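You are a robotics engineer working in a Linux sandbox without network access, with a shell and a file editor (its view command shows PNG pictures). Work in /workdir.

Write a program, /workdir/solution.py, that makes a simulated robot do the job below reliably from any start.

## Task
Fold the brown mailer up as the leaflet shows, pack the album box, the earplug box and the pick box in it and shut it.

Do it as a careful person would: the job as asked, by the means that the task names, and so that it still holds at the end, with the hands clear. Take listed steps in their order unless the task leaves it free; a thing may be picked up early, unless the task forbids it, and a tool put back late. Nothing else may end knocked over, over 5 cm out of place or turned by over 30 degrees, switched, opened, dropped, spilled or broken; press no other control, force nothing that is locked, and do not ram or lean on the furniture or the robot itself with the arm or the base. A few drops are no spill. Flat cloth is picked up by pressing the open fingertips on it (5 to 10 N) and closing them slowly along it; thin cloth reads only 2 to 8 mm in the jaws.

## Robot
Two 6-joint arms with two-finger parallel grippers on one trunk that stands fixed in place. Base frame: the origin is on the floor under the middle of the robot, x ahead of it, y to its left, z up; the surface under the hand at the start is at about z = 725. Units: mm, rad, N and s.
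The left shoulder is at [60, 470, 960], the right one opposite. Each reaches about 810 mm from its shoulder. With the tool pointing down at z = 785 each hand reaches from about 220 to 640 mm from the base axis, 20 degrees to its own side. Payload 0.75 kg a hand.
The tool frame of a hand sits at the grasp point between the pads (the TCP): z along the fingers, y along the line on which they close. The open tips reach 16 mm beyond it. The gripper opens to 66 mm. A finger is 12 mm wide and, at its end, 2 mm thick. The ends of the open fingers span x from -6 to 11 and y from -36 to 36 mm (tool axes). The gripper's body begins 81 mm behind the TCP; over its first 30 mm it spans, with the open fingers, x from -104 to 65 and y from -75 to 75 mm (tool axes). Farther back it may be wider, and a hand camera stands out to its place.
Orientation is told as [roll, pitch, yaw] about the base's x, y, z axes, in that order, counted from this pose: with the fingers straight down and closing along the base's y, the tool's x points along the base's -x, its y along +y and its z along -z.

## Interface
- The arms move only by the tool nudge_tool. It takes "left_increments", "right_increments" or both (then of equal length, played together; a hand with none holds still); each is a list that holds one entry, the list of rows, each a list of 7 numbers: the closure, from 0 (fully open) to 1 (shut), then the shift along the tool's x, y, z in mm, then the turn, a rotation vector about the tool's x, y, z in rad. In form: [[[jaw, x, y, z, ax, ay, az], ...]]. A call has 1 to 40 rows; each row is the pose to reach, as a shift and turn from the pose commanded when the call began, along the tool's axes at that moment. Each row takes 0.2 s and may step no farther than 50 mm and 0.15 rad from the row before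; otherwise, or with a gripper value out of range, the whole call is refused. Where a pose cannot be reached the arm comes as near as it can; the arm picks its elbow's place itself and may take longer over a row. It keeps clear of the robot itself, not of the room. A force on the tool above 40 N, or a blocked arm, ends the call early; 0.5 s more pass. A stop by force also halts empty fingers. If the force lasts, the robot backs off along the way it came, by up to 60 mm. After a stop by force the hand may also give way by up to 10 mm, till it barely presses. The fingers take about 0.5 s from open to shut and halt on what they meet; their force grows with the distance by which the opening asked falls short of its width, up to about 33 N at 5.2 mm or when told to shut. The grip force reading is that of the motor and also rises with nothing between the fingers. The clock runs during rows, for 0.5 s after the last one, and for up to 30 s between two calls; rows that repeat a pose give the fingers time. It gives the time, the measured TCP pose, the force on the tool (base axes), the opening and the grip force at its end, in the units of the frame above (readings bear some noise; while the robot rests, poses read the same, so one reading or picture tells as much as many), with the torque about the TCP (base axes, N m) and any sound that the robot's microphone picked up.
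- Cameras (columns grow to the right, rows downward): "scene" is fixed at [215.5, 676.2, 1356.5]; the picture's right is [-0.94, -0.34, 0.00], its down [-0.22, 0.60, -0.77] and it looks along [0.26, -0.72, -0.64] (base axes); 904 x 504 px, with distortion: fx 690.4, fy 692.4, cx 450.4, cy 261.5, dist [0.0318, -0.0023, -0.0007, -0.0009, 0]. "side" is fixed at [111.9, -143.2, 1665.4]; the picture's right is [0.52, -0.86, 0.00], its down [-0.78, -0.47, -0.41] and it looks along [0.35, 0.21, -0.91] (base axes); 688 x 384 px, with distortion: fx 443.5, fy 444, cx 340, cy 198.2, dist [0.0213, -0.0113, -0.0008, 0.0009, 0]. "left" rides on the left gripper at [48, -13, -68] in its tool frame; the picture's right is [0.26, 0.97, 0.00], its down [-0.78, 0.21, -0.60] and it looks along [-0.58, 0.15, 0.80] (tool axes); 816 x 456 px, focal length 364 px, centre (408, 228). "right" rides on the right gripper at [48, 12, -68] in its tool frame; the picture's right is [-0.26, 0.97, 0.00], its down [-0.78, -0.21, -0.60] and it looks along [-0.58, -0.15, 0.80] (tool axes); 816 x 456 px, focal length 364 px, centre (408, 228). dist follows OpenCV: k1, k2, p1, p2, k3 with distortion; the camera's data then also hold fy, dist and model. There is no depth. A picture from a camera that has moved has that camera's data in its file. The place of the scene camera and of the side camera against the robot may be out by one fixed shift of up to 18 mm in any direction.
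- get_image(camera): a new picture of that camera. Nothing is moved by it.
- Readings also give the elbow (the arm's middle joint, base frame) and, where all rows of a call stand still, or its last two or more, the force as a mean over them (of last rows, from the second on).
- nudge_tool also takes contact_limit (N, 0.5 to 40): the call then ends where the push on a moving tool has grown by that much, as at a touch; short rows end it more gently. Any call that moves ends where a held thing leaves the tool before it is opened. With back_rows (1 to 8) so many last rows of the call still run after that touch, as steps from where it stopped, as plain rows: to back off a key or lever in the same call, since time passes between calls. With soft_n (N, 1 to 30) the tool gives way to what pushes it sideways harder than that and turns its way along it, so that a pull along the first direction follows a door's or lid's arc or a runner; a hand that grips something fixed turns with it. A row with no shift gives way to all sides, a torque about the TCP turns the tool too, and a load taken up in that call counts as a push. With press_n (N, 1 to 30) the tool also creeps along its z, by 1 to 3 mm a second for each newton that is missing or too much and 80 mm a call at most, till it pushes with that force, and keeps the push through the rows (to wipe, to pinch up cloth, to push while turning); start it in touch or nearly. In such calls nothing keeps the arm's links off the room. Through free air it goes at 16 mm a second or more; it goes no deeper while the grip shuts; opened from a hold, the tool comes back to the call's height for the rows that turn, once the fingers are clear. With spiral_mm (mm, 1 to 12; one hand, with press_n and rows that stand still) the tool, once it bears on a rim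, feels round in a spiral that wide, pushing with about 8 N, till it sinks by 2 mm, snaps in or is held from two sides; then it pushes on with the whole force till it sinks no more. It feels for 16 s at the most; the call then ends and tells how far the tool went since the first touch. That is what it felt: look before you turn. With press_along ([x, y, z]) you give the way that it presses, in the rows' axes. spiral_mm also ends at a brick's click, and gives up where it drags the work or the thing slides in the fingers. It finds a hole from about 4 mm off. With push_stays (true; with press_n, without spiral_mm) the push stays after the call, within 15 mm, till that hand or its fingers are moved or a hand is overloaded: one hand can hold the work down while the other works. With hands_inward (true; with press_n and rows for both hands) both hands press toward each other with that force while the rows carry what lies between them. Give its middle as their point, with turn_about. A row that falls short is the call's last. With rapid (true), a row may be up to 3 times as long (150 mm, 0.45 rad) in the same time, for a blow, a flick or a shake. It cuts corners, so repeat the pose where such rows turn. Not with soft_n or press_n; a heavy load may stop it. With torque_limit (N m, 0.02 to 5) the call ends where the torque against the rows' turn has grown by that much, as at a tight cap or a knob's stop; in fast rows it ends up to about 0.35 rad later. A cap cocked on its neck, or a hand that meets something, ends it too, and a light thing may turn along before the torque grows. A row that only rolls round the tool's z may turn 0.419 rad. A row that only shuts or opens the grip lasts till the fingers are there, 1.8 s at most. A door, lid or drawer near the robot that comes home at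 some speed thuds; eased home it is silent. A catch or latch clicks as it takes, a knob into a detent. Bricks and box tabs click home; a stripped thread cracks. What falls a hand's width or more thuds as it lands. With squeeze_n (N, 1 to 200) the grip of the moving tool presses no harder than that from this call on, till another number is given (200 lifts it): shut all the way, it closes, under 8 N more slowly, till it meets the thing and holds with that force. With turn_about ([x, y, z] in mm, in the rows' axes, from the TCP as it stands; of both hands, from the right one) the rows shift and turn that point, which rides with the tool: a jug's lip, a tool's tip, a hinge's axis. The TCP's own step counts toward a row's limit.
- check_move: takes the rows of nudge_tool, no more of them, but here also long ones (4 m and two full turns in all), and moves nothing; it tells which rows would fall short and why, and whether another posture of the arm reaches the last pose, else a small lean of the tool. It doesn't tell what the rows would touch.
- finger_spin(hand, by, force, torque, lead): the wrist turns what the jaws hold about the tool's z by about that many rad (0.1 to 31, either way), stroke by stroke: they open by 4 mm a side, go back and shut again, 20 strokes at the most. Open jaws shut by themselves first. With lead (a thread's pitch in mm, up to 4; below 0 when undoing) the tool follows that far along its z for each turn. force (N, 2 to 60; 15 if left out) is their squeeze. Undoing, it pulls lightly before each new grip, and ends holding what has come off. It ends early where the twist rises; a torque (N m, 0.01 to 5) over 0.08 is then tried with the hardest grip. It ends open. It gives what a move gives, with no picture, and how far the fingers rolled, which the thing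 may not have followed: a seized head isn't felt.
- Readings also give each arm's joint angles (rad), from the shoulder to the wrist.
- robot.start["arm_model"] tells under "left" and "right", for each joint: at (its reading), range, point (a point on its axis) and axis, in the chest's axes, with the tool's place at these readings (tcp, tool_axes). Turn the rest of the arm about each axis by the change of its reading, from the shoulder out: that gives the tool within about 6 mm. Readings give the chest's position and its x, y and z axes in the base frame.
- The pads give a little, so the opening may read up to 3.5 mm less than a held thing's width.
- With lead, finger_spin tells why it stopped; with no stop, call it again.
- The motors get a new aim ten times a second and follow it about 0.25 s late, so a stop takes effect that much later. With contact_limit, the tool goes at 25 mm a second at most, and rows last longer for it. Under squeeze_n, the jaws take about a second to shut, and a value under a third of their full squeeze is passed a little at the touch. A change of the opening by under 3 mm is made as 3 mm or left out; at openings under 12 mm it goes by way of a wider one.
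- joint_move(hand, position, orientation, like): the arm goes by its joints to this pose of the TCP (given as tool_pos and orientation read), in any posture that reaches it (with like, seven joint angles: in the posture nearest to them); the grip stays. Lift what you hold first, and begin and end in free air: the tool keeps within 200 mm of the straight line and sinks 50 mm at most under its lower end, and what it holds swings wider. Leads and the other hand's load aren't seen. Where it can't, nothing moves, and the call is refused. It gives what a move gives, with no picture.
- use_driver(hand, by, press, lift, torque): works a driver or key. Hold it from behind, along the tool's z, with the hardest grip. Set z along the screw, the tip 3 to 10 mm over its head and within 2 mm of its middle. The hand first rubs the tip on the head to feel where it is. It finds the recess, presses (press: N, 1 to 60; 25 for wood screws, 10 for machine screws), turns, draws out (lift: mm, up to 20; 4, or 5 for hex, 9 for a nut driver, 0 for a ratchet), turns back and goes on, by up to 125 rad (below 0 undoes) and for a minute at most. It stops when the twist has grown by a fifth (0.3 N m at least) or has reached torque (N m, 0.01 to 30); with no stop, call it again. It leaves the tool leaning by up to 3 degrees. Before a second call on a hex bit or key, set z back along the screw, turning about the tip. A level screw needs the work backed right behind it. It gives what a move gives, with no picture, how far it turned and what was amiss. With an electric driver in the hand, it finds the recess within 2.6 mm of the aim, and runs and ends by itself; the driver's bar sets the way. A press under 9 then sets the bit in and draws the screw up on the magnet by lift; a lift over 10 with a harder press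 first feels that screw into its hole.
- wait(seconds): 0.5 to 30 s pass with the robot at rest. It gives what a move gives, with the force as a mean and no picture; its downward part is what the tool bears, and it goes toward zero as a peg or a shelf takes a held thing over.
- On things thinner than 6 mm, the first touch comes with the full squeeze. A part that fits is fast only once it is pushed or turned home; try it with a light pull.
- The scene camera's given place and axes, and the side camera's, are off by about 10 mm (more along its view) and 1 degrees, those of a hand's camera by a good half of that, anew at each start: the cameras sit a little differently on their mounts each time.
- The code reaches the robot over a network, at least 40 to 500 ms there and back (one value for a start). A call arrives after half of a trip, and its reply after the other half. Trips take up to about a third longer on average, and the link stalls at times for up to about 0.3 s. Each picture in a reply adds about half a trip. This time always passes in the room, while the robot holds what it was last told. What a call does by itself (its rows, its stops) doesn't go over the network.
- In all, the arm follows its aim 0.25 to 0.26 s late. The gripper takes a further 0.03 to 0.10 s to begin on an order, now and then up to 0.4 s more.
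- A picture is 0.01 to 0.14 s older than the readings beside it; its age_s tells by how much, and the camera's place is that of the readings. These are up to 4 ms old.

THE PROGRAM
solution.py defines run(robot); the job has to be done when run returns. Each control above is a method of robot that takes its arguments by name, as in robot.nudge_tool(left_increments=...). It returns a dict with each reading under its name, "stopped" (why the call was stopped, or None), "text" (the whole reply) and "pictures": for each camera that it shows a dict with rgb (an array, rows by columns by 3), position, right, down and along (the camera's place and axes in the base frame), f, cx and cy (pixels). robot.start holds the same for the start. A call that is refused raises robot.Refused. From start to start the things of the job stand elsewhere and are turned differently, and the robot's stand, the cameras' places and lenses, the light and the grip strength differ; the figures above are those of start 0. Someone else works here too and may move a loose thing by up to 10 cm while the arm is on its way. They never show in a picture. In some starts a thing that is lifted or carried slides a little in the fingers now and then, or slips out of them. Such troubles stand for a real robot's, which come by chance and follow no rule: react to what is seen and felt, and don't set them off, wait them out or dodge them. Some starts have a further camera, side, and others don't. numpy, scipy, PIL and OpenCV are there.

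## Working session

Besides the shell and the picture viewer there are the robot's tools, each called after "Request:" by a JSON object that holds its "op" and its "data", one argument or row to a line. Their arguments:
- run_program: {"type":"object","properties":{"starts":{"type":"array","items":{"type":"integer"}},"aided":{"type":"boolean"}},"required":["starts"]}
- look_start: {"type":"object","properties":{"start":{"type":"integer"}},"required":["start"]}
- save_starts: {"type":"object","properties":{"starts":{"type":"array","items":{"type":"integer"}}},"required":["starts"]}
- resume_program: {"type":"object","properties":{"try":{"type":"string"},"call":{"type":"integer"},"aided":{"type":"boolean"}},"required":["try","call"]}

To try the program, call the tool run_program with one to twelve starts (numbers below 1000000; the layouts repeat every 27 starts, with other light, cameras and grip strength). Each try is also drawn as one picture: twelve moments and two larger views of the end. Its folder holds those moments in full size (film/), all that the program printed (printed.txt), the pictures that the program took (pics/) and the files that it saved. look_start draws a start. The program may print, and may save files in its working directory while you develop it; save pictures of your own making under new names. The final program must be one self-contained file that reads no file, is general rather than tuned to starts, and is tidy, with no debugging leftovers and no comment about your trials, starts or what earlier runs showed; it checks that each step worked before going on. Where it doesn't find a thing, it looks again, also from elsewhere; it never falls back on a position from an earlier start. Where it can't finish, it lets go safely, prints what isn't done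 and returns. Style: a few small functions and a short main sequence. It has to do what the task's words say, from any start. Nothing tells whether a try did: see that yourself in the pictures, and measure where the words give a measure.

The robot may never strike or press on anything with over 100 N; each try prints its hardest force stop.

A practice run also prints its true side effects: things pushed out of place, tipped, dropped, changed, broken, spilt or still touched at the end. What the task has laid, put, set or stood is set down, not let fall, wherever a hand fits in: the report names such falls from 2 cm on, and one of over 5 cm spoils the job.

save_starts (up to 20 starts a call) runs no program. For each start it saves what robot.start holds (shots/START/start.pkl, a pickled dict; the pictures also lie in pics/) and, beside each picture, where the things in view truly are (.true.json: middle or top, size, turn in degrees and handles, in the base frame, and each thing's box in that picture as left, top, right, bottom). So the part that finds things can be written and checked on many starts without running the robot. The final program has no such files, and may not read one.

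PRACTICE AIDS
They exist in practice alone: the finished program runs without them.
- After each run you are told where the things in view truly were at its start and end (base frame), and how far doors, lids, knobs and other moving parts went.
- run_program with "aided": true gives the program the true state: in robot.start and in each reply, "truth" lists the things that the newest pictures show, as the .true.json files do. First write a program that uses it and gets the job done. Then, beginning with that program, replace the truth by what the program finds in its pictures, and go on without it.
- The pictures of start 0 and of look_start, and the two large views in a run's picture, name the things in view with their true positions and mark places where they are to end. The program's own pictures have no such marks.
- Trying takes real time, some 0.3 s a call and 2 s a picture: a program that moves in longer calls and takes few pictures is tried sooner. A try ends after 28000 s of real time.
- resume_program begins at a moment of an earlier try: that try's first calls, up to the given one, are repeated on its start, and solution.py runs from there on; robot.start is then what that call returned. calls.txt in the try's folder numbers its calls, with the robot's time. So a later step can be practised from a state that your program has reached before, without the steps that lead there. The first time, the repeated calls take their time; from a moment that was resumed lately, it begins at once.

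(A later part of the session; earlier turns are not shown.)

```bash
cd /workdir; cat s2/f_ops.py
```

```text
# ---------------------------------------------------------------- waypoints

FLAT, NONE = CARD + 0.2, (0, 0, 0)
FOLDING_SITE, PACKING_SITE = np.array([[362.0, 0, TABLE_Z, 0], [377.0, 0, TABLE_Z, 0]])


def at(pose, point, axes, width, finger=0, push=NONE):
    """The waypoint that puts a fingertip (+1 or -1 along the tool's y; 0: between them) on a point of a thing's frame."""
    R = rz(pose[3]) @ axes
    return Step(placed(pose, point) - R @ [4, finger * width / 2, 0], R, float(width), rz(pose[3]) @ push)


def way(arm, point, axes, width=0, finger=0, push=NONE):
    """A waypoint in the mailer's frame, told as for the left hand and mirrored for the right one."""
    flip, (yaw, lean, toward) = np.array([1, arm.side, 1]), axes
    return at(arm.body.mailer, flip * point, tool(yaw * arm.side, lean, toward * arm.side), width, finger * arm.side, flip * push)


def off(arm, step, u=0, v=0, z=0):
    """A waypoint without its push, shifted along the mailer's axes, v toward the arm's own side."""
    return step._replace(p=step.p + rz(arm.body.mailer[3]) @ (u, v * arm.side, z), push=np.zeros(3))


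OVERVIEWS = [(330, 290, 990), (330, 150, 990), (440, 330, 960)]


def overview(arm, place=OVERVIEWS[0]):
    """A waypoint high over the arm's own side of the table."""
    return Step(np.multiply(place, [1.0, arm.side, 1.0]), tool(0, 20, 0), 66.0)


def over_mailer(arm, point, axes):
    """A waypoint for a look at the mailer, kept away from the trunk however the mailer lies."""
    x, y, z, turn = arm.body.mailer
    yaw, lean, toward = axes
    return at(np.array([max(x, 300), y, z, np.clip(turn, -0.2, 0.2)]), np.multiply(point, [1, arm.side, 1]), tool(yaw * arm.side, lean, toward * arm.side), 66)


def retire(*arms):
    """Takes hands to where they are out of the way and look at the mailer."""
    arms[0].body.travel({arm: over_mailer(arm, (-20, 185, 165), (-90, 6, 90)) for arm in arms})


def back_off(arm):
    """Lets go, draws the hand back and up, and settles where it is commanded to be."""
    opened = arm.goal._replace(width=min(arm.width + 14, 66.0), push=np.zeros(3))
    drawn = opened._replace(p=opened.p - 55 * opened.R[:, 2] * (opened.p[2] < TABLE_Z + 160))
    raised = drawn._replace(p=np.maximum(drawn.p, (0, -np.inf, TABLE_Z + 140)) + (0, 40 * arm.side, 0))
    arm.move([opened], 200, hold=2)
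    arm.move([drawn, raised], 100)
    arm.body.jump(arm, raised)


# ---------------------------------------------------------------- holding the blank down

def press(arms, spot, axes, width, push, turn=0.0):
    """Sets the open fingertips on the flat card; turn (degrees) swivels both hands the same way."""
    def on(arm, v, z, force=NONE):
        return way(arm, (spot[0], spot[1] + v, z), np.add(axes, (turn * arm.side, 0, turn * arm.side)), width, push=force)
    body = arms[0].body
    body.travel({arm: on(arm, 45, 95) for arm in arms})
    body.move({arm: [on(arm, 0, 35), on(arm, 0, 9)] for arm in arms}, 200, free=True)
    body.move({arm: [on(arm, 0, FLAT), on(arm, 0, FLAT, push)] for arm in arms}, 50)


def press_back(body, force=8):
    press(body.arms, (92, 84), (-90, 25, 90), 38, (0, 0, -force), -np.degrees(body.mailer[3]))


def press_side(*arms, force=18):
    press(arms, (0, 144), (-90, 38, 90), 62, (0, 0, -force))


def let_go(*arms):
    arms[0].body.move({arm: [off(arm, arm.goal), off(arm, arm.goal, z=30), off(arm, arm.goal, v=45, z=92)] for arm in arms}, 180, rest=False)


def drag(body, goal):
    """Slides the mailer to another pose under the two hands that bear on it."""
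    start, paths = body.mailer, {}
    poses = np.linspace(start, goal, 6)
    for arm in body.arms:
        own = rz(start[3]).T @ (arm.goal.p - start[:3])
        places = [placed(pose, own) for pose in poses]
        paths[arm] = [Step(p, rz(pose[3] - start[3]) @ arm.goal.R, arm.goal.width, 3.5 * d / max(np.linalg.norm(d), 1) - (0, 0, 6))
                      for pose, p, d in zip(poses, places, np.gradient(places, axis=0))]
    body.move(paths, 60, hold=2, rest=False)
    body.mailer = goal


# ---------------------------------------------------------------- front and back wall

END = {"front": -1, "back": 1}


def prise_ear(arm, holder, wall):
    """Pushes a fingertip against the rim of a flat ear and swings the ear up by it, so that it stays a little raised."""
    u, rim, radius, axes = 82 * END[wall], 124.7, 44.7, (0, 25, 90)

    def on_rim(angle, force, down=0):
        c, s = np.cos(np.radians(angle)), np.sin(np.radians(angle))
        return way(arm, (u, rim - radius + radius * c + s, CARD / 2 + radius * s - c), axes, 40, 1, (0, -force * c, -force * s - down))
    press([holder], (u, 30), (-90, 25, 90), 46, (0, -4, -17))
    arm.travel(way(arm, (u, rim + 20, 60), axes, 40, 1))
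    arm.move([way(arm, (u, rim + 7, z), axes, 40, 1) for z in (30, 6)], 200, free=True)
    arm.move([way(arm, (u, rim + 6, 1), axes, 40, 1, (0, 0, f)) for f in (0, -3)] + [on_rim(0, 0, 3), on_rim(0, 10, 3)], 30, rest=False)
    arm.move([on_rim(0, 10), on_rim(3, 10), on_rim(7, 10)], 3, rest=False)
    arm.move([on_rim(a, 10 - a / 15) for a in (12, 20, 30, 40, 57)], 22, rest=False)
    arm.move([off(arm, arm.goal), off(arm, arm.goal, v=25, z=8), off(arm, arm.goal, v=35, z=50)], 120, rest=False)
    let_go(holder)
    arm.body.angles[wall + " ear", arm.side] = 24


def under_wall(arm, wall, angle):
    """The lower finger under the end of the front or back wall."""
    spot = 104 * END[wall], np.interp(angle, (0, 30, 60, 90), (77, 73, 68, 62))
    place, push = face({wall: angle}, wall, spot, np.interp(angle, (0, 15, 40), (0, 3.3, 2.6)))
    if wall == "front":
        axes = np.clip(angle - 20, 0, 75), np.interp(angle, (0, 90, 130), (53, 55, 42)), 90
    else:
        axes = -np.clip(angle - 50, 0, 25), np.interp(angle, (0, 30), (53, 60)), 90
    return way(arm, place, axes, 60, 1, push + (0, np.interp(angle, (0, 20, 60), (-4, -2, 0)), 0))


def raise_wall(arm, holder, wall):
    """Slides a finger under the raised ear and swings the wall up."""
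    def low(v, z, push=NONE):
        return way(arm, (104 * END[wall], v, z), (0, 53, 90), 60, 1, push)
    if wall == "back":
        top, rest = 80, 35
        press([holder], (-24, 25), (-90, 25, 90), 46, (0, -1, -16))
    else:
        top, rest = 104, 52
        press([holder], (6, 38), (-180, 0, 0), 66, (0, 0, -20))
    arm.travel(low(150, 50))
    arm.move([low(142, 25), low(142, 7)], 150, free=True)
    arm.move([low(110, 5.5), low(90, 5, (0, -1, 0)), under_wall(arm, wall, 5)], 45, rest=False)
    arm.move([under_wall(arm, wall, a) for a in np.linspace(8, top, 24)], 50, hold=4, rest=False)
    arm.move([off(arm, under_wall(arm, wall, a)) for a in np.linspace(top - 7, rest - 8, 5)], 100)
    arm.move([off(arm, arm.goal, v=65, z=10), off(arm, arm.goal, v=95, z=40)], 150)
    let_go(holder)
    arm.body.angles[wall] = rest


def swing_lid(arm):
    """Swings the back wall over by the far end of the lid."""
    def behind(angle, force):
        place, push = face({"back": angle}, "tuck", (232, 52), force)
        return way(arm, place, (-np.clip(angle + 25, 55, 95), 60, 90), 40, 1, push)
    start = arm.body.angles["back"] - 5
    first, last = behind(start, 0), behind(66, 0)
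    arm.travel(off(arm, first, -70, 130, 50))
    arm.move([off(arm, first, v=50), first], 200, free=True)
    arm.move([behind(a, 0.7) for a in np.linspace(start + 2, 135, 9)], 130, hold=6, rest=False)
    arm.move([behind(a, 0) for a in np.linspace(135, 66, 6)] + [off(arm, last, v=95), off(arm, last, -70, 140)], 200)
    arm.body.angles["back"] = 70


# For each wall: its angle, the fingertip's distance from its crease and its v, the tool's axes, the opening and the push.
OVERFOLD = {
    "back": [(57, 82, 64, (0, 60, 61), 0, 0), (75, 82, 64, (0, 60, 57), 0, 1), (105, 62, 50, (0, 55, 46), 0, 2),
             (122, 60, 30, (0, 45, 35), 0, 3), (135, 60, 15, (0, 35, 30), 0, 4), (145, 60, 10, (0, 30, 30), 0, 7),
             (155, 60, 10, (0, 28, 30), 0, 11), (165, 60, 10, (0, 26, 30), 0, 15)],
    "front": [(26, 55, 69, (30, 55, 92), 60, 0), (45, 55, 69, (24, 54, 98), 60, 0), (62, 55, 66, (10, 52, 106), 60, 0.5),
              (78, 55, 52, (-8, 44, 122), 44, 1.5), (94, 55, 25, (-8, 29, 145), 0, 2.5), (122, 58, 10, (0, 28, 165), 0, 3),
              (135, 58, 5, (0, 32, 170), 0, 4), (145, 58, 5, (0, 35, 175), 0, 7), (155, 58, 5, (0, 37, 175), 0, 11),
              (165, 58, 5, (0, 38, 175), 0, 15)]}


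def on_wall(arm, wall, angle, r, v, axes, width, force):
    place, push = face({wall: angle}, wall, ((49 + r) * END[wall], v), force)
    return way(arm, place, axes, width, 1, push)


def overfold(arm, wall):
    """Presses a wall far beyond upright, so that it springs back to about upright."""
    path = [on_wall(arm, wall, *row) for row in OVERFOLD[wall]]
    if wall == "back":
        out = [off(arm, path[2]), off(arm, path[1]), off(arm, path[1], 0, 110, 45), off(arm, path[1], -30, 150, 50)]
    else:
        out = [off(arm, path[4]), off(arm, path[4], -28, 10, 30), off(arm, path[4], -28, 170, 65)]
    arm.travel(off(arm, path[0], -20 * (wall == "back"), 140, 50))
    arm.move([off(arm, path[0], v=100, z=35), off(arm, path[0], v=50, z=8), path[0]], 200, free=True)
    arm.move(path[1:-3], 80, rest=False)
    arm.move(path[-3:], 15, hold=15, rest=False)
    arm.move([off(arm, step) for step in path[:-6:-1]] + out, 140)
    arm.body.angles.update({wall: 88, (wall + " ear", 1): -25, (wall + " ear", -1): -25})


def stand_back(arm, angle):
    """Pushes the back wall upright again."""
    def behind(back, toward, force):
        place, push = face({"back": back, "lid": 4}, "lid", (131, 62), force)
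        return way(arm, place, (0, 60, toward), push=push)
    path = [behind(64, 54, 0), behind(78, 50, 0.5), behind(angle, 46, 1)]
    aside = [off(arm, path[0], -45, 185, 25), off(arm, path[0], v=120, z=25)]
    arm.travel(aside[0])
    arm.move([aside[1], off(arm, path[0], v=40), path[0]], 200)
    arm.move(path[1:], 80, hold=10, rest=False)
    arm.move([off(arm, path[1]), off(arm, path[0], v=30), *aside[::-1]], 150)
    arm.body.angles["back"] = 85


# ---------------------------------------------------------------- ears and side walls

def on_front(arm, z, width, push=0):
    return way(arm, (-50.5, 36 + 0.6 * (z - 50), z), (-90, 33, 90), width, push=(0, 0, -push))


def grip_front(arm):
    """Takes the front wall between the fingers, sets the mailer right by it, and bears down on it."""
    arm.travel(off(arm, on_front(arm, 105, 50), v=40, z=15))
    arm.move([on_front(arm, z, 50) for z in (105, 50)], 200, free=True)
    arm.move([on_front(arm, 50, 0)], 60, hold=2, squeeze_n=200)
    arm.body.mailer = PACKING_SITE
    arm.move([on_front(arm, 50, 0), on_front(arm, 50, 0, 12)], 40)


def leave_front(arm):
    held = off(arm, arm.goal)
    opened = held._replace(width=30.0)
    arm.move([held])
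    arm.move([opened, opened._replace(width=31.0), off(arm, opened, v=36, z=60), off(arm, opened, v=80, z=80)], 150)


def on_ear(arm, wall, angle, force=0.0):
    ear = wall + " ear", 1
    if wall == "front":
        place, push = face({wall: 90, ear: angle}, ear, (-80, 114), force)
        return way(arm, place - (np.interp(angle, (0, 60, 135), (6, 5, 0)), 0, 0), (5, 56, 98), push=push)
    place, push = face({wall: 86 + 5.5 * force * np.cos(np.radians(angle)), ear: angle}, ear, (73, 114), force)
    return way(arm, place + (np.interp(angle, (0, 60, 135), (4, 3, 0)), 0, 0), (-60, 60, np.interp(angle, (0, 90), (95, 110))), push=push)


def fold_ear(arm, wall):
    first, last = on_ear(arm, wall, -68), on_ear(arm, wall, 70)
    arm.travel(off(arm, first, v=100, z=50))
    arm.move([off(arm, first, v=45, z=10), first], 200, free=True)
    arm.move([on_ear(arm, wall, a, 2) for a in np.linspace(-40, 139 + 3 * END[wall], 14)], 50, hold=12, rest=False)
    arm.move([on_ear(arm, wall, a) for a in (120, 95)] + [last, off(arm, last, v=55, z=20), off(arm, last, v=120, z=55)], 130)
    arm.body.angles[wall + " ear", arm.side] = 75


def side_angles(outer, rolled, side=1):
    top = min(0.75 * rolled, 90)
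    return {("outer", side): outer, ("top", side): top, ("inner", side): rolled - top}


def under_side(arm, angle, force=0.0):
    place, push = face(side_angles(angle, min(angle, 12) * force), ("inner", 1), (-15, 208), force)
    return way(arm, place, (0, 53, 90), 56, 1, push)


def raise_side(arm, holder):
    """The holder lifts the mailer, so that a finger gets under the side wall's end; that finger swings the wall up."""
    def low(v, z):
        return way(arm, (-15, v, z), (0, 53, 90), 56, 1)
    body, held = arm.body, holder.goal
    tilt = rz(body.mailer[3]) @ rx(np.radians(6) * arm.side) @ rz(-body.mailer[3])
    arm.travel(low(250, 70))
    body.move({holder: [off(holder, held), off(holder, held, z=16)._replace(R=tilt @ held.R)], arm: [low(250, 50), low(250, 7)]}, 150)
    arm.move([low(208, 6.5)])
    body.move({holder: [off(holder, held), held], arm: [under_side(arm, a) for a in (6, 10)]}, 60, rest=False)
    arm.move([under_side(arm, a, 1) for a in np.linspace(20, 88, 8)], rest=False)
    arm.move([under_side(arm, a) for a in (70, 45)] + [off(arm, under_side(arm, 45), 0, v, z) for v, z in ((55, 0), (60, 65))], 200)
    body.angles.update(side_angles(42, 0, arm.side))


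def leaning(out, back):
    """The axes of a hand that closes along v and leans to its own side and toward the robot by these angles."""
    R = rx(-np.radians(out)) @ ry(-np.radians(back))
    lean, toward = np.degrees(np.arccos(R[2, 2])), np.degrees(np.arctan2(R[1, 2], R[0, 2]))
    return np.degrees(rotvec((tool(0, lean, toward) @ DOWN).T @ R)[2]), lean, toward


def rolling(arm, outer, rolled, force=2.0):
    """One finger on the inner wall; the hand twists so that the other one ends outside of the outer wall."""
    spot = np.interp(rolled, (30, 110), (0, 10)), np.interp(rolled, (10, 70, 110, 160), (208, 200, 200, 204))
    place, push = face(side_angles(outer, rolled), ("inner", 1), spot, force)
    out = np.interp(rolled, (0, 12, 45, 90, 135, 180), (56, 48, 30, 18, 10, 2))
    width = np.clip((90 - place[1]) / np.cos(np.radians(out)), 0, 64) + np.interp(rolled, (60, 90, 150), (64, 6, 0))
    yaw, lean, toward = leaning(out, np.interp(rolled, (0, 45, 80, 110), (0, 5, 14, 20)))
    return way(arm, place, (yaw - np.interp(rolled, (0, 12, 50), (90, 120, 180)), lean, toward), min(width, 64), 1, push)


def astride(arm, z, width, v=80, push=0):
    return way(arm, (12, v, z), (-180, 19, 180), width, push=(0, 0, -push))


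def roll_side(arm):
    """Stands the side wall up, rolls it over the ears and squeezes it flat."""
    first = rolling(arm, 34, 0, 0)
    arm.travel(off(arm, first, v=70, z=85))
    arm.move([off(arm, first, v=60, z=15), off(arm, first, v=35, z=-5), first], 200)
    arm.move([rolling(arm, *row) for row in [(50, 3), (70, 10), (90, 12)]], 90, rest=False)
    arm.move([rolling(arm, 90, a) for a in (30, 45, 60, 75, 90)], 90, rest=False)
    arm.move([rolling(arm, 90, a) for a in (105, 120, 135, 150)] + [astride(arm, 15, 38, 66)], 60, rest=False)
< truncated lines 300-343 >
...inside.
WING_HOLD, DRIVING_HOLD, TUCK_HOLD = (WING, (176, 114), 30, -1), (WING, (179, 107), 20, -1), ("tuck", (254, 54), 72, 1)


def on_side(arm, z, width, push=0):
    return way(arm, (-17 - 0.4 * (z - 58), 80, z), (-180, 25, 180), width, push=(0, 0, -push))


def grip_side(arm):
    """Takes a rolled wall between the fingers, sets the mailer right by it, and bears down on it."""
    arm.travel(off(arm, on_side(arm, 100, 36), v=70, z=20))
    arm.move([on_side(arm, z, 36) for z in (100, 58)], 150, free=True)
    arm.move([on_side(arm, 58, 0)], 200, hold=3, squeeze_n=8)
    arm.body.mailer = PACKING_SITE
    arm.move([on_side(arm, 58, 0), on_side(arm, 58, 0, 4)], 40)


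def on_flap(arm, hold, lid, angle, width=0, out=0, down=0):
    """The fingers astride of one of the lid's flaps."""
    flap, spot, bearing, sign = hold
    toward = np.cos(np.radians(bearing)), np.sin(np.radians(bearing)), 0
    own = np.array([(0, 0, 0), toward, (0, 0, 1)]) + (*spot, CARD / 2)
    place, behind, inside = folded({"back": 89, "lid": lid, flap: angle}, flap, own) * [1, arm.side, 1]
    y, z = (inside - place) * arm.side * sign, place - behind
    return at(arm.body.mailer, place - out * z, np.c_[np.cross(y, z), y, z], width, push=(0, 0, -down))


def fold_flap(arm, hold, lid, top):
    """Pinches a flap of the lid, folds it to the top angle with the lid at that angle, and lets it spring back in the grip."""
    angles, flap = arm.body.angles, hold[0] if hold[0] == "tuck" else ("wing", arm.side)
    arm.move([on_flap(arm, hold, np.interp(a, (0, 45), (angles["lid"], lid)), a) for a in np.linspace(angles.get(flap, 0), top, 9)], 200, hold=8)
    arm.move([on_flap(arm, hold, lid, a) for a in np.linspace(top, top - 48, 5)], 200)
    angles.update({flap: top - 48, "lid": lid})


def pinch_flap(arm, hold):
    lid, angle = arm.body.angles["lid"], arm.body.angles.get(hold[0] if hold[0] == "tuck" else ("wing", arm.side), 0)
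    first = on_flap(arm, hold, lid, angle, 66, 45)
    arm.travel(off(arm, first, -30, 50))
    arm.move([first, on_flap(arm, hold, lid, angle, 66)], 150, free=True)
    arm.move([on_flap(arm, hold, lid, angle)], 80, hold=2, squeeze_n=200)


def release_flap(arm, then, out=55):
    opened = off(arm, arm.goal)._replace(width=22.0)
    drawn = opened._replace(p=opened.p - out * opened.R[:, 2])
    arm.move([opened, drawn], 120)
    arm.move([off(arm, drawn, *then)], 200)


def on_wing(arm, lid, angle, r, force=0.0):
    place, push = face({"back": 89, "lid": lid, WING: angle}, WING, (179, 72 + r), force)
    return way(arm, place, (0, 58, 90), push=push)


def lead_wings_in(driver, pusher):
    """One hand swings the lid down by the wing that it pinches, while the other one holds the other wing in."""
    def both(rows):
        return {driver: [on_flap(driver, DRIVING_HOLD, lid, 52 + 44 * t, down=down) for lid, t, down in rows],
                pusher: [on_wing(pusher, lid, 62 + 35 * t, 33, 2 * t) for lid, t, down in rows]}
    body, start = driver.body, driver.body.angles["lid"]
    first = on_wing(pusher, start, 35, 36)
    pusher.travel(off(pusher, first, v=50))
    pusher.move([first, on_wing(pusher, start, 58, 34)], free=True)
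    body.move(both([(start, t, 4) for t in (0, 0.3, 0.6, 1)]), hold=2, rest=False)
    body.move(both([(a, 1, 4) for a in np.linspace(start, 10, 4)] + [(20, 1, 3), (28, 1, 3), (36, 1, 2), (44, 1, 2)]), 80, hold=2, rest=False)
    body.move({pusher: [off(pusher, pusher.goal, v=70, z=10)], driver: [on_flap(driver, DRIVING_HOLD, 44, 90, down=2)]})
    body.angles.update({"lid": 42, ("wing", 1): 88, ("wing", -1): 88})


def on_lid(arm, angle, r, force=0.0, over=0.0):
    place, push = face({"back": 90, "lid": angle}, "lid", (120 + r, 0), 1)
    return way(arm, place - over * push, (-30, 40, 62), push=force * push)


def back_lid(arm):
    """Sets the fingertips behind the lid's crease, where they keep the mailer from tipping."""
    lid = arm.body.angles["lid"]
    arm.travel(off(arm, on_lid(arm, lid, 24, over=20), -20, 130, 70))
    arm.move([on_lid(arm, lid, 24, over=over) for over in (20, 0)], free=True)


def before_tuck(arm, lid, tuck, force=0.0, over=0.0):
    place, push = face({"back": 90, "lid": lid, "tuck": tuck}, "tuck", (np.interp(tuck, (60, 110), (264, 256)), 0), 1)
    return way(arm, place - over * push, (0, 54, 180), push=force * push)


def tuck_in(arm, presser):
    """One hand holds the tuck flap in till its end is behind the front wall; the other one presses the lid down."""
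    body, lid, tuck = arm.body, arm.body.angles["lid"], arm.body.angles["tuck"]
    first, stop = before_tuck(arm, lid, tuck, over=25), way(arm, (-52, 0, 55), (0, 47, 180))
    body.travel({arm: off(arm, first, 20, 70, 70), presser: off(presser, on_lid(presser, lid, 70, over=20), -20, 130, 30)})
    body.move({arm: [first], presser: [on_lid(presser, lid, 70, over=over) for over in (20, 3)]}, 120, free=True)
    rows = [(lid, tuck, 1), ((lid + 42) / 2, (tuck + 85) / 2, 1.5), (42, 85, 1.5)]
    body.move({arm: [before_tuck(arm, *row) for row in rows], presser: [on_lid(presser, a, 70, over=2) for a, _, _ in rows]}, 40, rest=False)
    body.move({arm: [before_tuck(arm, 43, a, 2) for a in (98, 107, 115)], presser: [on_lid(presser, 43, 70, 2.5)]}, 40, hold=2, rest=False)
    body.move({arm: [before_tuck(arm, a, 112, 2) for a in (50, 57)], presser: [on_lid(presser, a, 70, 4) for a in (51, 59)]}, 30, hold=3, rest=False)
    arm.move([off(arm, arm.goal, -26, 0, 2), off(arm, stop, -10), stop], 60)
    presser.move([on_lid(presser, a, 70, 4) for a in (66, 74, 82, 91)] + [on_lid(presser, 92, 70, 7)], 40, hold=5)
    body.move({presser: [on_lid(presser, 90, 70, over=10), off(presser, on_lid(presser, 90, 70, over=90), v=130)],
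               arm: [off(arm, stop, -12, 0, 10), off(arm, stop, 0, 70, 110)]}, 120)
    body.angles.update({"lid": 90, "tuck": 88})


# ---------------------------------------------------------------- the boxes

GRIP_HEIGHT = 6.0
HAND_CORNERS = np.array([(-104, 0, -97), (65, 0, -84), (20, 76, -95), (20, -76, -95), (-30, 76, -95), (-30, -76, -95)])
LEAFLET_X, LEAFLET_SLOPE, LEAFLET_HALF, TRUNK_X, TRUNK_Z = 585, np.radians(60), 310, 180, 833
PARKING_X = {"earplug": 510, "pick": 610, "album": 500}


class Lost(Failed):
    """A box is not where it should be."""


def find_boxes(body, names):
    """Looks over the table, from one place after another, till these boxes are found."""
    missing = set(names)
    for place in OVERVIEWS:
        body.travel({arm: overview(arm, place) for arm in body.arms})
        views = look_round(body, *body.arms)
        body.table = table_middle(views) if body.table is None else body.table
        for name in list(missing):
            pose = spot(views, name, abs(PLAN[..., 1] - body.table) < TABLE_HALF)
            pose = pose if pose is None else fit_box(views, name, pose)
            if pose is not None:
                body.boxes[name] = pose
                missing.remove(name)
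        if not missing:
            return
    raise Failed("not found: the " + " and the ".join(name + " box" for name in missing))


def sight_box(arm, name):
    """Looks at a box from close by; returns by how much (mm) it lies elsewhere than was thought."""
    old = arm.body.boxes[name]
    pose = fit_box([look(arm.body, arm.hand)], name, old)
    if pose is None:
        raise Lost(f"the {name} box is not where it was seen")
    pose[3] = old[3] + (pose[3] - old[3] + np.pi / 2) % np.pi - np.pi / 2
    arm.body.boxes[name] = pose
    return np.linalg.norm((pose - old) * [1, 1, 0, 40])


def grasp_at(pose, hold, height=0.0):
    """The hand over a box; near the trunk it leans away a little."""
    yaw, lean, turn = hold
    away = rz(-pose[3] - turn) @ ry(np.interp(pose[0], (250, 300), (0.14, 0))) @ rz(pose[3] + turn)
    return at(pose + [0, 0, 0, turn], (0, 0, GRIP_HEIGHT + height), away @ tool(yaw, lean, 180), 66)


def room(arm, pose, hold):
    """How easily the arm reaches a box with this hold, clear of the leaflet and the trunk; from 0 up it does."""
    low, high = grasp_at(pose, hold), grasp_at(pose, hold, 90)
    x, y, z = (low.p + HAND_CORNERS @ low.R.T).T
    leaflet = np.maximum((z - TABLE_Z) * np.cos(LEAFLET_SLOPE) - (x - max(LEAFLET_X, pose[0] + 40)) * np.sin(LEAFLET_SLOPE), abs(y - arm.body.table) - LEAFLET_HALF)
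    return min(arm.ease(low) - 5, arm.ease(high) - 5, max(leaflet.min() / 20, -4), np.maximum(x - TRUNK_X, z - TRUNK_Z).min(), 0.8)


def hold_for(arm, name):
    """The first hold (the hand's yaw and lean on the box, and the box's end) that has room."""
    kinds = [(0, 0), (0, 20)] if name == "album" else [(180, 10), (180, 17), (180, 25), (0, 25)]
    return max(((yaw, lean, turn) for yaw, lean in kinds for turn in (0, np.pi)), key=lambda hold: room(arm, arm.body.boxes[name], hold))


def check_grip(arm, name):
    if abs(arm.width - BOXES[name][1] + 1.5) > 5:
        raise Lost(f"the {name} box is not in the fingers")


def pick_up(arm, name, height):
    """Looks at a box from that height, takes it by its long sides, and returns the hold."""
    boxes = arm.body.boxes
    for _ in range(3):
        hold = hold_for(arm, name)
        arm.travel(grasp_at(boxes[name], hold, 90))
        arm.move([grasp_at(boxes[name], hold, height)], 150, free=True)
        if sight_box(arm, name) < 12:
            arm.move([grasp_at(boxes[name], hold, z) for z in (20, 0)], 120, free=True)
            arm.move([arm.goal._replace(width=0.0)], 200, hold=3, squeeze_n=15)
            arm.move([off(arm, arm.goal, z=45)], 150)
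            check_grip(arm, name)
            return hold
        arm.move([off(arm, arm.goal, z=90 - height)], 150)
    raise Lost(f"the {name} box does not lie still")


def slipped(arm, name, hold):
    """Looks at the held box; returns how it has shifted and turned in the tool's axes, or None if it sits badly."""
    grasp, (p, R) = grasp_at(PACKING_SITE, hold), arm.pose()
    own = (placed(PACKING_SITE, box_solid(name)) - grasp.p) @ grasp.R

    def slip(x):
        return np.array([x[0], 0, x[1]]), ry(np.radians(x[2]))
    trials = [varied(3, i, np.arange(-5, 6) * step) for i, step in enumerate((4, 2, 5))]
    x, share = fit([look(arm.body, arm.hand)], name, lambda x: [p + (own @ slip(x)[1].T + slip(x)[0]) @ R.T], np.zeros(3), np.array([5, 2, 4]), trials)
    return slip(x) if share > 0.5 and abs(x[0]) < 14 and abs(x[2]) < 9 else None


def lower(arm, name, path):
    """Takes the held box down the end of a path, lets go of it and goes back along the whole path."""
    arm.move([step._replace(width=0.0) for step in path[-3:-1]], 100, free=True)
    arm.move([path[-1]._replace(width=0.0)], 60)
    check_grip(arm, name)
    path = [step._replace(width=BOXES[name][1] + 7.0) for step in path[::-1]]
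    arm.move(path[:1], 400, hold=2)
    arm.move(path, 130)


def way_down(pose, hold):
    return [grasp_at(pose, hold, z)._replace(width=0.0) for z in (45, 28, 10, 1)]


def set_down(arm, name, hold, path):
    """Carries the held box along the path, allowing for how it sits in the fingers; one that sits badly goes back."""
    arm.travel(path[0])
    arm.move(path[1:-2], 150, free=True)
    check_grip(arm, name)
    slip = slipped(arm, name, hold)
    if slip is None:
        back = way_down(arm.body.boxes[name], hold)
        arm.move(path[-3::-1], 150)
        arm.travel(back[0])
        lower(arm, name, back)
        raise Lost(f"the {name} box slid in the fingers")
    shift, turn = slip
    lower(arm, name, path[:-3] + [step._replace(p=step.p - step.R @ turn.T @ shift, R=step.R @ turn.T) for step in path[-3:]])


def way_in(arm, name, hold):
    """The path that takes a held box into the tray, onto those before it."""
    height = CARD + 16 * list(BOXES).index(name) + GRIP_HEIGHT + 2
    if name == "album":
        R, u, height = ry(np.radians(-9)) @ tool(-90 * arm.side, hold[1], 90 * arm.side), 6, height + 6
    else:
        lean = 22 if hold[0] == 0 else min(hold[1], 12)
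        R, u, height = tool(hold[0], lean, 180), 4, height + 40 * np.sin(np.radians(hold[1] - lean))
    path = [at(arm.body.mailer, (u - back, 0, z), R, 0) for back, z in ((6, 110), (0, 95), (0, height + 10), (0, height))]
    return [off(arm, path[0], -20, 210, 0), *path]


def grown(cells, by):
    return cv2.dilate(cells, cv2.getStructuringElement(cv2.MORPH_ELLIPSE, (2 * (by // CELL) + 1,) * 2))


def first_site(body):
    return np.array([np.clip(body.mailer[0], 297, 335), 0, TABLE_Z, 0])


def work_area(body):
    """The cells of the plan that the blank and the hands will sweep."""
    site = first_site(body)
    far = max(site[0] + 145, 435)
    hands = mirrored([(200, 285), (310, 285), (310, 385), (410, 385), (410, 265), (far, 265), (far, 190), (560, 190), (640, 150)])
    swept = [on_plan(pose, OUTLINE) for pose in np.linspace(body.mailer, site, 12)] + [on_plan(np.zeros(4), hands)]
    return grown(np.max(swept, axis=0), 12)


def footprint(name, pose):
    """The cells that a box covers, and those that the fingers need beside it."""
    return on_plan(pose, box_outline(name)), on_plan(pose, mirrored([(-14, 42), (14, 42)]))


def free_place(arm, name, hold):
    """A pose beside the work where a box can be set down with this hold, or None."""
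    body, aside = arm.body, abs(PLAN[..., 1] - arm.body.table)
    others, fingers = np.max([footprint(other, pose) for other, pose in body.boxes.items() if other != name], axis=0)
    taken = np.any([work_area(body), grown(others, 8), fingers, aside > TABLE_HALF, (aside < LEAFLET_HALF) & (PLAN[..., 0] > LEAFLET_X)], axis=0)
    places = [np.array([x, v * arm.side, TABLE_Z, np.radians(yaw)]) for x in range(470, 650, 10) for v in range(230, 400, 10) for yaw in range(0, 360, 30)]
    places.sort(key=lambda pose: np.linalg.norm(pose[:2] - (PARKING_X[name], 300 * arm.side)) + 20 * (1 - np.cos(pose[3] + hold[2])))
    for pose in places:
        box, beside = footprint(name, pose)
        if not (taken & box | others & beside).any() and room(arm, pose, hold) > 0:
            return pose


def way_aside(arm, name, hold):
    pose = free_place(arm, name, hold)
    if pose is None:
        raise Failed(f"there is no free place for the {name} box")
    return way_down(pose, hold)


def arm_for(body, name):
    return body.left if body.boxes[name][1] > 0 else body.right


def carry(body, name, path_for):
    """Moves a box with the nearer hand, and looks for it anew if it gets lost."""
    for height in (32, 32, 50, 24, 40):
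        arm = arm_for(body, name)
        body.travel({arm: overview(arm) for arm in body.arms})
        try:
            hold = pick_up(arm, name, height)
            return set_down(arm, name, hold, path_for(arm, name, hold))
        except (Lost, Stopped) as problem:
            print("Trying again:", problem)
            back_off(arm)
            find_boxes(body, [name])
    raise Failed(f"the {name} box could not be moved")
```

```bash
cd /workdir; cat s2/g_main.py s2/z_dev.py; cat build2.py
```

```text
# ---------------------------------------------------------------- the job

SURVEY = [((-10, 125, 120), (-90, 0, 0)), ((-20, 130, 130), (-80, 25, 110)), ((-30, 110, 130), (-10, 0, 0)),
          ((0, 100, 130), (0, 25, 80)), ((50, 110, 130), (-120, 15, 20)), ((30, 160, 150), (-90, 12, -90))]


def find_blank(body):
    for place in OVERVIEWS:
        for arm in body.arms:
            body.jump(arm, overview(arm, place))
        body.mailer = spot(look_round(body, *body.arms), "mailer")
        if body.mailer is not None:
            body.mailer[3] = (body.mailer[3] + np.pi) % (2 * np.pi) - np.pi
            return
    raise Failed("the blank was not found")


def calibrate_arms(body):
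    """Each hand looks at the blank from several sides and touches it; tells whether all of that agrees."""
    sightings = []
    for arm in body.arms:
        park = arm.goal
        for number, (point, axes) in enumerate(SURVEY):
            arm.travel(over_mailer(arm, point, axes), 180)
            view = look(body, arm.hand)
            sightings.append((view, match_blank(view, body.mailer, (20, 10, 5, 3, 3) if number else (40, 30, 20, 10, 5, 3, 3))))
            misfit = calibrate(body, sightings)
        arm.travel(park)
    if misfit < 1.5:
        retire(*body.arms)
        press_back(body, 13)
        misfit = calibrate(body, sightings, body.arms)
        let_go(*body.arms)
        body.travel({arm: overview(arm) for arm in body.arms})
    return misfit < 1.5


def survey(body):
    """Finds the blank, and calibrates the arms and the fixed cameras on its rim."""
    for _ in range(3):
        find_blank(body)
        if calibrate_arms(body):
            for name in list(body.cameras):
                view = look(body, name)
                found = len(match_blank(view, body.mailer, (24, 16, 10, 5, 3, 3))[0])
                body.cameras[name] = view.c, view.R
                if found < 100:
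                    del body.cameras[name]
            return
        for arm in body.arms:
            arm.errors = np.zeros(14)
    raise Failed("the cameras could not be calibrated")


def clear_room(body):
    """Sets aside the boxes that lie where the blank is to be folded."""
    find_boxes(body, BOXES)
    names = [name for name in BOXES if (work_area(body) & footprint(name, body.boxes[name])[0]).any()]
    cramped = {arm_for(body, name) for name in names if free_place(arm_for(body, name), name, hold_for(arm_for(body, name), name)) is None}
    for name in BOXES:
        if name in names or arm_for(body, name) in cramped:
            carry(body, name, way_aside)
            find_boxes(body, [name])


def stands(body, needs):
    return all(low <= body.angles.setdefault(crease, 0) <= high for crease, (low, high) in needs.items())


def until(body, action, lookers, needs, tries=2):
    """Does a step, again if need be, till the pictures show its creases at the needed angles."""
    for _ in range(tries):
        if not stands(body, needs):
            action()
            retire(*lookers)
            inspect(body, lookers, needs)
    if not stands(body, needs):
        raise Failed(f"these creases did not stay folded: {list(needs)}")


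def look_again(body, creases=()):
    retire(*body.arms)
    inspect(body, body.arms, creases)


def slide_to(body, goal, take_hold, within):
    for _ in range(4):
        if np.all(abs(body.mailer - goal) < within):
            return
        take_hold()
        drag(body, goal)
        let_go(*body.arms)
        look_again(body)
    raise Failed("the blank could not be slid into place")


def slide_to_fold(body):
    slide_to(body, FOLDING_SITE, lambda: press_side(*body.arms, force=8), (7, 15, 1, 0.05))


def lift_wall(body, wall, least):
    left, right = body.arms
    until(body, lambda: prise_ear(left, right, wall), body.arms, {(wall + " ear", 1): (12, 90)}, tries=5)
    until(body, lambda: raise_wall(left, right, wall), body.arms, {wall: (least, 100)})


def lift_back(body):
    look_again(body)
    if stands(body, {"back": (-5, 5), ("back ear", 1): (-5, 5)}):
        slide_to(body, first_site(body), lambda: press_back(body), (12, 25, 1, 0.1))
    lift_wall(body, "back", 22)


def raise_lid(body):
    slide_to_fold(body)
    press_side(body.right)
    until(body, lambda: swing_lid(body.left), [body.left], {"back": (60, 110)})
    let_go(body.right)
    look_again(body)


def lift_front(body):
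    lift_wall(body, "front", 42)


def stand_walls(body):
    left, right = body.arms
    slide_to_fold(body)
    press_side(right)
    until(body, lambda: overfold(left, "back"), [left], {"back": (79, 110)})
    until(body, lambda: overfold(left, "front"), [left], {"front": (80, 110)})
    let_go(right)
    look_again(body)


def fold_ears(body):
    for arm, holder in (body.arms, body.arms[::-1]):
        grip_front(holder)
        inspect(body, [arm])
        for wall in END:
            until(body, lambda: fold_ear(arm, wall), [arm], {(wall + " ear", arm.side): (52, 110)})
        leave_front(holder)
        look_again(body)


def roll_wall(arm, holder):
    body = arm.body
    if ("inner", arm.side) not in body.fast:
        grip_front(holder)
        inspect(body, [arm])
        until(body, lambda: raise_side(arm, holder), [arm], {("outer", arm.side): (25, 90)})
        until(body, lambda: stand_back(arm, 85), [arm], {"back": (81, 100)})
        roll_side(arm)
        leave_front(holder)
        retire(holder)
        leave_side(arm)
        look_again(body)


def roll_right(body):
    roll_wall(body.right, body.left)


def bend_lid(body):
    left, right = body.arms
    grip_side(right)
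    inspect(body, [left], ["lid"])
    until(body, lambda: open_lid(left), [left], {"lid": (-60, -12)})
    leave_side(right)
    look_again(body)


def roll_left(body):
    roll_wall(body.left, body.right)


def pack(body):
    for name in BOXES:
        if name in body.boxes:
            carry(body, name, way_in)
            del body.boxes[name]
            look_again(body)


def fold_wings(body):
    left, right = body.arms
    grip_side(right)
    inspect(body, [left], ["lid"])
    pinch_flap(left, WING_HOLD)
    fold_flap(left, WING_HOLD, -15, 120)
    release_flap(left, (-20, 120, 0))
    leave_side(right)
    look_again(body, ["lid", WING])
    grip_side(left)
    inspect(body, [right], ["lid"])
    pinch_flap(right, DRIVING_HOLD)
    fold_flap(right, DRIVING_HOLD, -12, 100)
    leave_side(left)
    retire(left)
    inspect(body, [left], [WING])
    lead_wings_in(right, left)
    retire(left)
    inspect(body, [left], ["lid", WING])


def fold_tuck(body):
    left, right = body.arms
    pinch_flap(left, TUCK_HOLD)
    release_flap(right, (0, 50, 25), 48)
    back_lid(right)
    fold_flap(left, TUCK_HOLD, 43, 98)
    release_flap(left, (40, 40, 110))
    right.move([on_lid(right, 30, 24, over=25), off(right, on_lid(right, 30, 24, over=25), -10, 140, 70)], 150)
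    look_again(body, ["lid", "tuck"])


def shut(body):
    tuck_in(*body.arms)
    look_again(body, ["lid"])


STAGES = [survey, clear_room, lift_back, raise_lid, lift_front, stand_walls, fold_ears, roll_right, bend_lid, roll_left, pack, fold_wings, fold_tuck, shut]


def recover(body):
    """Gets both hands clear and looks at everything that may have moved."""
    for arm in body.arms:
        back_off(arm)
    if body.mailer is not None:
        look_again(body, [crease for crease in body.angles if crease not in body.fast])


def attempt(body, stage):
    for tries_left in (2, 1, 0):
        try:
            return stage(body)
        except (Failed, body.robot.Refused) as problem:
            print(f"{stage.__name__}: {problem}")
            recover(body)
    raise Failed(stage.__name__)


def run(robot):
    body = Body(robot)
    for stage in STAGES:
        attempt(body, stage)


# ================================================================ development only
import pickle, base64, sys, time


class Logged:
    def __init__(self, robot):
        self.r = robot; self.start = dict(robot.start); self.Refused = robot.Refused
        self.start.setdefault("pictures", {})
        self.log = [("start", {}, self.slim(robot.start))]
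        self.truth = {}
        self.see(robot.start)
    def see(self, r):
        for t in r.get("truth") or []:
            self.truth[key_of(t["name"])] = dict(t, call=len(self.log) - 1)
    def slim(self, r):
        o = {k: v for k, v in r.items() if k != "pictures"}
        o["pictures"] = {c: {a: b for a, b in p.items() if a != "rgb"} for c, p in (r.get("pictures") or {}).items()}
        return o
    def __getattr__(self, name):
        def call(**k):
            names, f = [], sys._getframe(1)
            while f and len(names) < 14: names.append(f.f_code.co_name); f = f.f_back
            where = "/".join(n for n in names[:names.index("run") if "run" in names else None][::-1] if n[0] != "<" and n not in ("send", "move", "until", "dev_stage"))
            try:
                r = getattr(self.r, name)(**k)
            except Exception as e:
                self.log.append((name, k, {"refused": str(e), "where": where})); raise
            self.log.append((name, k, dict(self.slim(r), where=where))); self.see(r)
            if r.get("stopped"): print(len(self.log) - 1, where, "STOP", r["stopped"][:70])
            return r
        return call
    def note(self, tag, **k):
        self.log[-1][2].setdefault("notes", []).append((tag, pickle.loads(pickle.dumps(k))))


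def key_of(name):
    n = name.replace("brown mailer ", "").replace("brown ", "").replace(" box", "").replace("wall top", "top").replace(" wall", "").replace(" flap", "").replace("lid wing", "wing")
    for hand, s in SIDE.items():
        if n.startswith(hand + " "): return n[len(hand) + 1:], s
    return n


def short(k):
    return k if isinstance(k, str) else "LR"[k[1] < 0] + k[0].replace("front ear", "fe").replace("back ear", "be")


def state_of(body):
    return dict({k: v for k, v in vars(body).items() if k not in ("robot", "arms", "left", "right")},
                arms={a.hand: {k: tuple(v) if k == "goal" else v for k, v in vars(a).items() if k != "body"} for a in body.arms})


def restore(body, state):
    vars(body).update({k: v for k, v in state.items() if k != "arms"})
    for a in body.arms:
        vars(a).update(state["arms"][a.hand]); a.goal = Step(*a.goal)


def true_mailer(robot):
    m = robot.truth["mailer"]
    return np.array([m["centre"][0], m["centre"][1], TABLE_Z, np.radians((m["yaw"] + 270) % 360 - 180)])


def noted(function, tag):
    def wrapped(first, *a, **k):
        body = getattr(first, "body", first); before, call = pickle.loads(pickle.dumps(state_of(body))), len(body.robot.log)
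        args = [[x.hand for x in v] if isinstance(v, (list, tuple)) and v and isinstance(v[0], Arm) else v for v in a]
        result = "raised"
        try:
            result = function(first, *a, **k)
            return result
        finally:
            body.robot.note(tag, before=before, after=state_of(body), hand=getattr(first, "hand", None), args=args, first=call, result=result, truth=body.robot.truth)
    return wrapped


def guided(function):
    def wrapped(body, lookers, creases=()):
        robot, first, prior = body.robot, len(body.robot.log), dict(body.angles)
        try:
            function(body, lookers, creases)
        except Failed as e:
            if not AIDED: raise
            print(first, e)
        if AIDED and "mailer" in robot.truth:
            body.mailer = true_mailer(robot) + body.offset
            body.angles = {**prior, **{k: t["now"] for k, t in robot.truth.items() if "now" in t and t["call"] >= first and (k in prior or k in creases or abs(t["now"]) > 3)}}
            missing = [k for k in creases if robot.truth.get(k, {}).get("call", -1) < first]
            if missing: print(first, "no truth for", missing)
    return wrapped


inspect = guided(noted(inspect, "inspect"))
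sight_box, slipped, find_boxes = noted(sight_box, "sight"), noted(slipped, "slipped"), noted(find_boxes, "find")
real_run = run


def dev_stage(stage):
    def wrapped(body):
        body.robot.note("checkpoint", name=stage.__name__, state=state_of(body))
        if stage.__name__ == UNTIL: raise KeyboardInterrupt
        stage(body)
        if stage.__name__ == "survey" and "mailer" in body.robot.truth:
            body.offset = (body.mailer - true_mailer(body.robot)) * [1, 1, 0, 1]
    wrapped.__name__, wrapped.__doc__ = stage.__name__, stage.__doc__
    return wrapped


def run(robot):
    global STAGES, Body
    robot, Plain = Logged(robot), Body
    np.set_printoptions(precision=1, suppress=True, linewidth=200)
    def Body(robot):
        body = Plain(robot)
        if BLOB: restore(body, pickle.loads(base64.b64decode(BLOB)))
        return body
    names = [s.__name__ for s in STAGES]
    STAGES = [dev_stage(s) for s in STAGES[names.index(STAGE) if BLOB else 0:]]
    try:
        real_run(robot)
    except KeyboardInterrupt:
        pass
    except Failed as e:
        print("FAILED", len(robot.log) - 1, robot.log[-1][2].get("where"), e)
    except Exception:
        import traceback; print(traceback.format_exc().replace('^', '').replace('~', '')[-600:])
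    finally:
        print("cpu", round(time.process_time()))
        pickle.dump(robot.log, open("log.pkl", "wb"))
# build2.py [final] [aided] [until=stage] [from=run:stage]
import sys,pickle,glob,base64
A=dict((a.split('=')+[1])[:2] for a in sys.argv[1:])
src=''.join(open(f).read() for f in sorted(glob.glob('/workdir/s2/[a-y]_*.py')))
if 'final' not in A:
    blob=stage=None
    if 'from' in A:
        run,stage=A['from'].split(':'); d=sorted(glob.glob(f'/workdir/runs/{run}*'))[0]; L=pickle.load(open(d+'/log.pkl','rb'))
        for i,(n,k,r) in enumerate(L):
            for tag,c in r.get('notes',[]):
                if tag=='checkpoint' and c['name']==stage and blob is None: blob=base64.b64encode(pickle.dumps(c['state'])).decode(); at=i
        last=int(open(d+'/calls.txt').read().split('\n')[-2].split()[0]); print('try',d.split('/')[-1],'call',last-(len(L)-1-at))
    src+=open('/workdir/s2/z_dev.py').read()+f'\n\nAIDED = {"aided" in A}\nUNTIL = {A.get("until")!r}\nBLOB = {blob!r}\nSTAGE = {stage!r}\n'
open('/workdir/solution.py','w').write(src); compile(src,'solution.py','exec')
```

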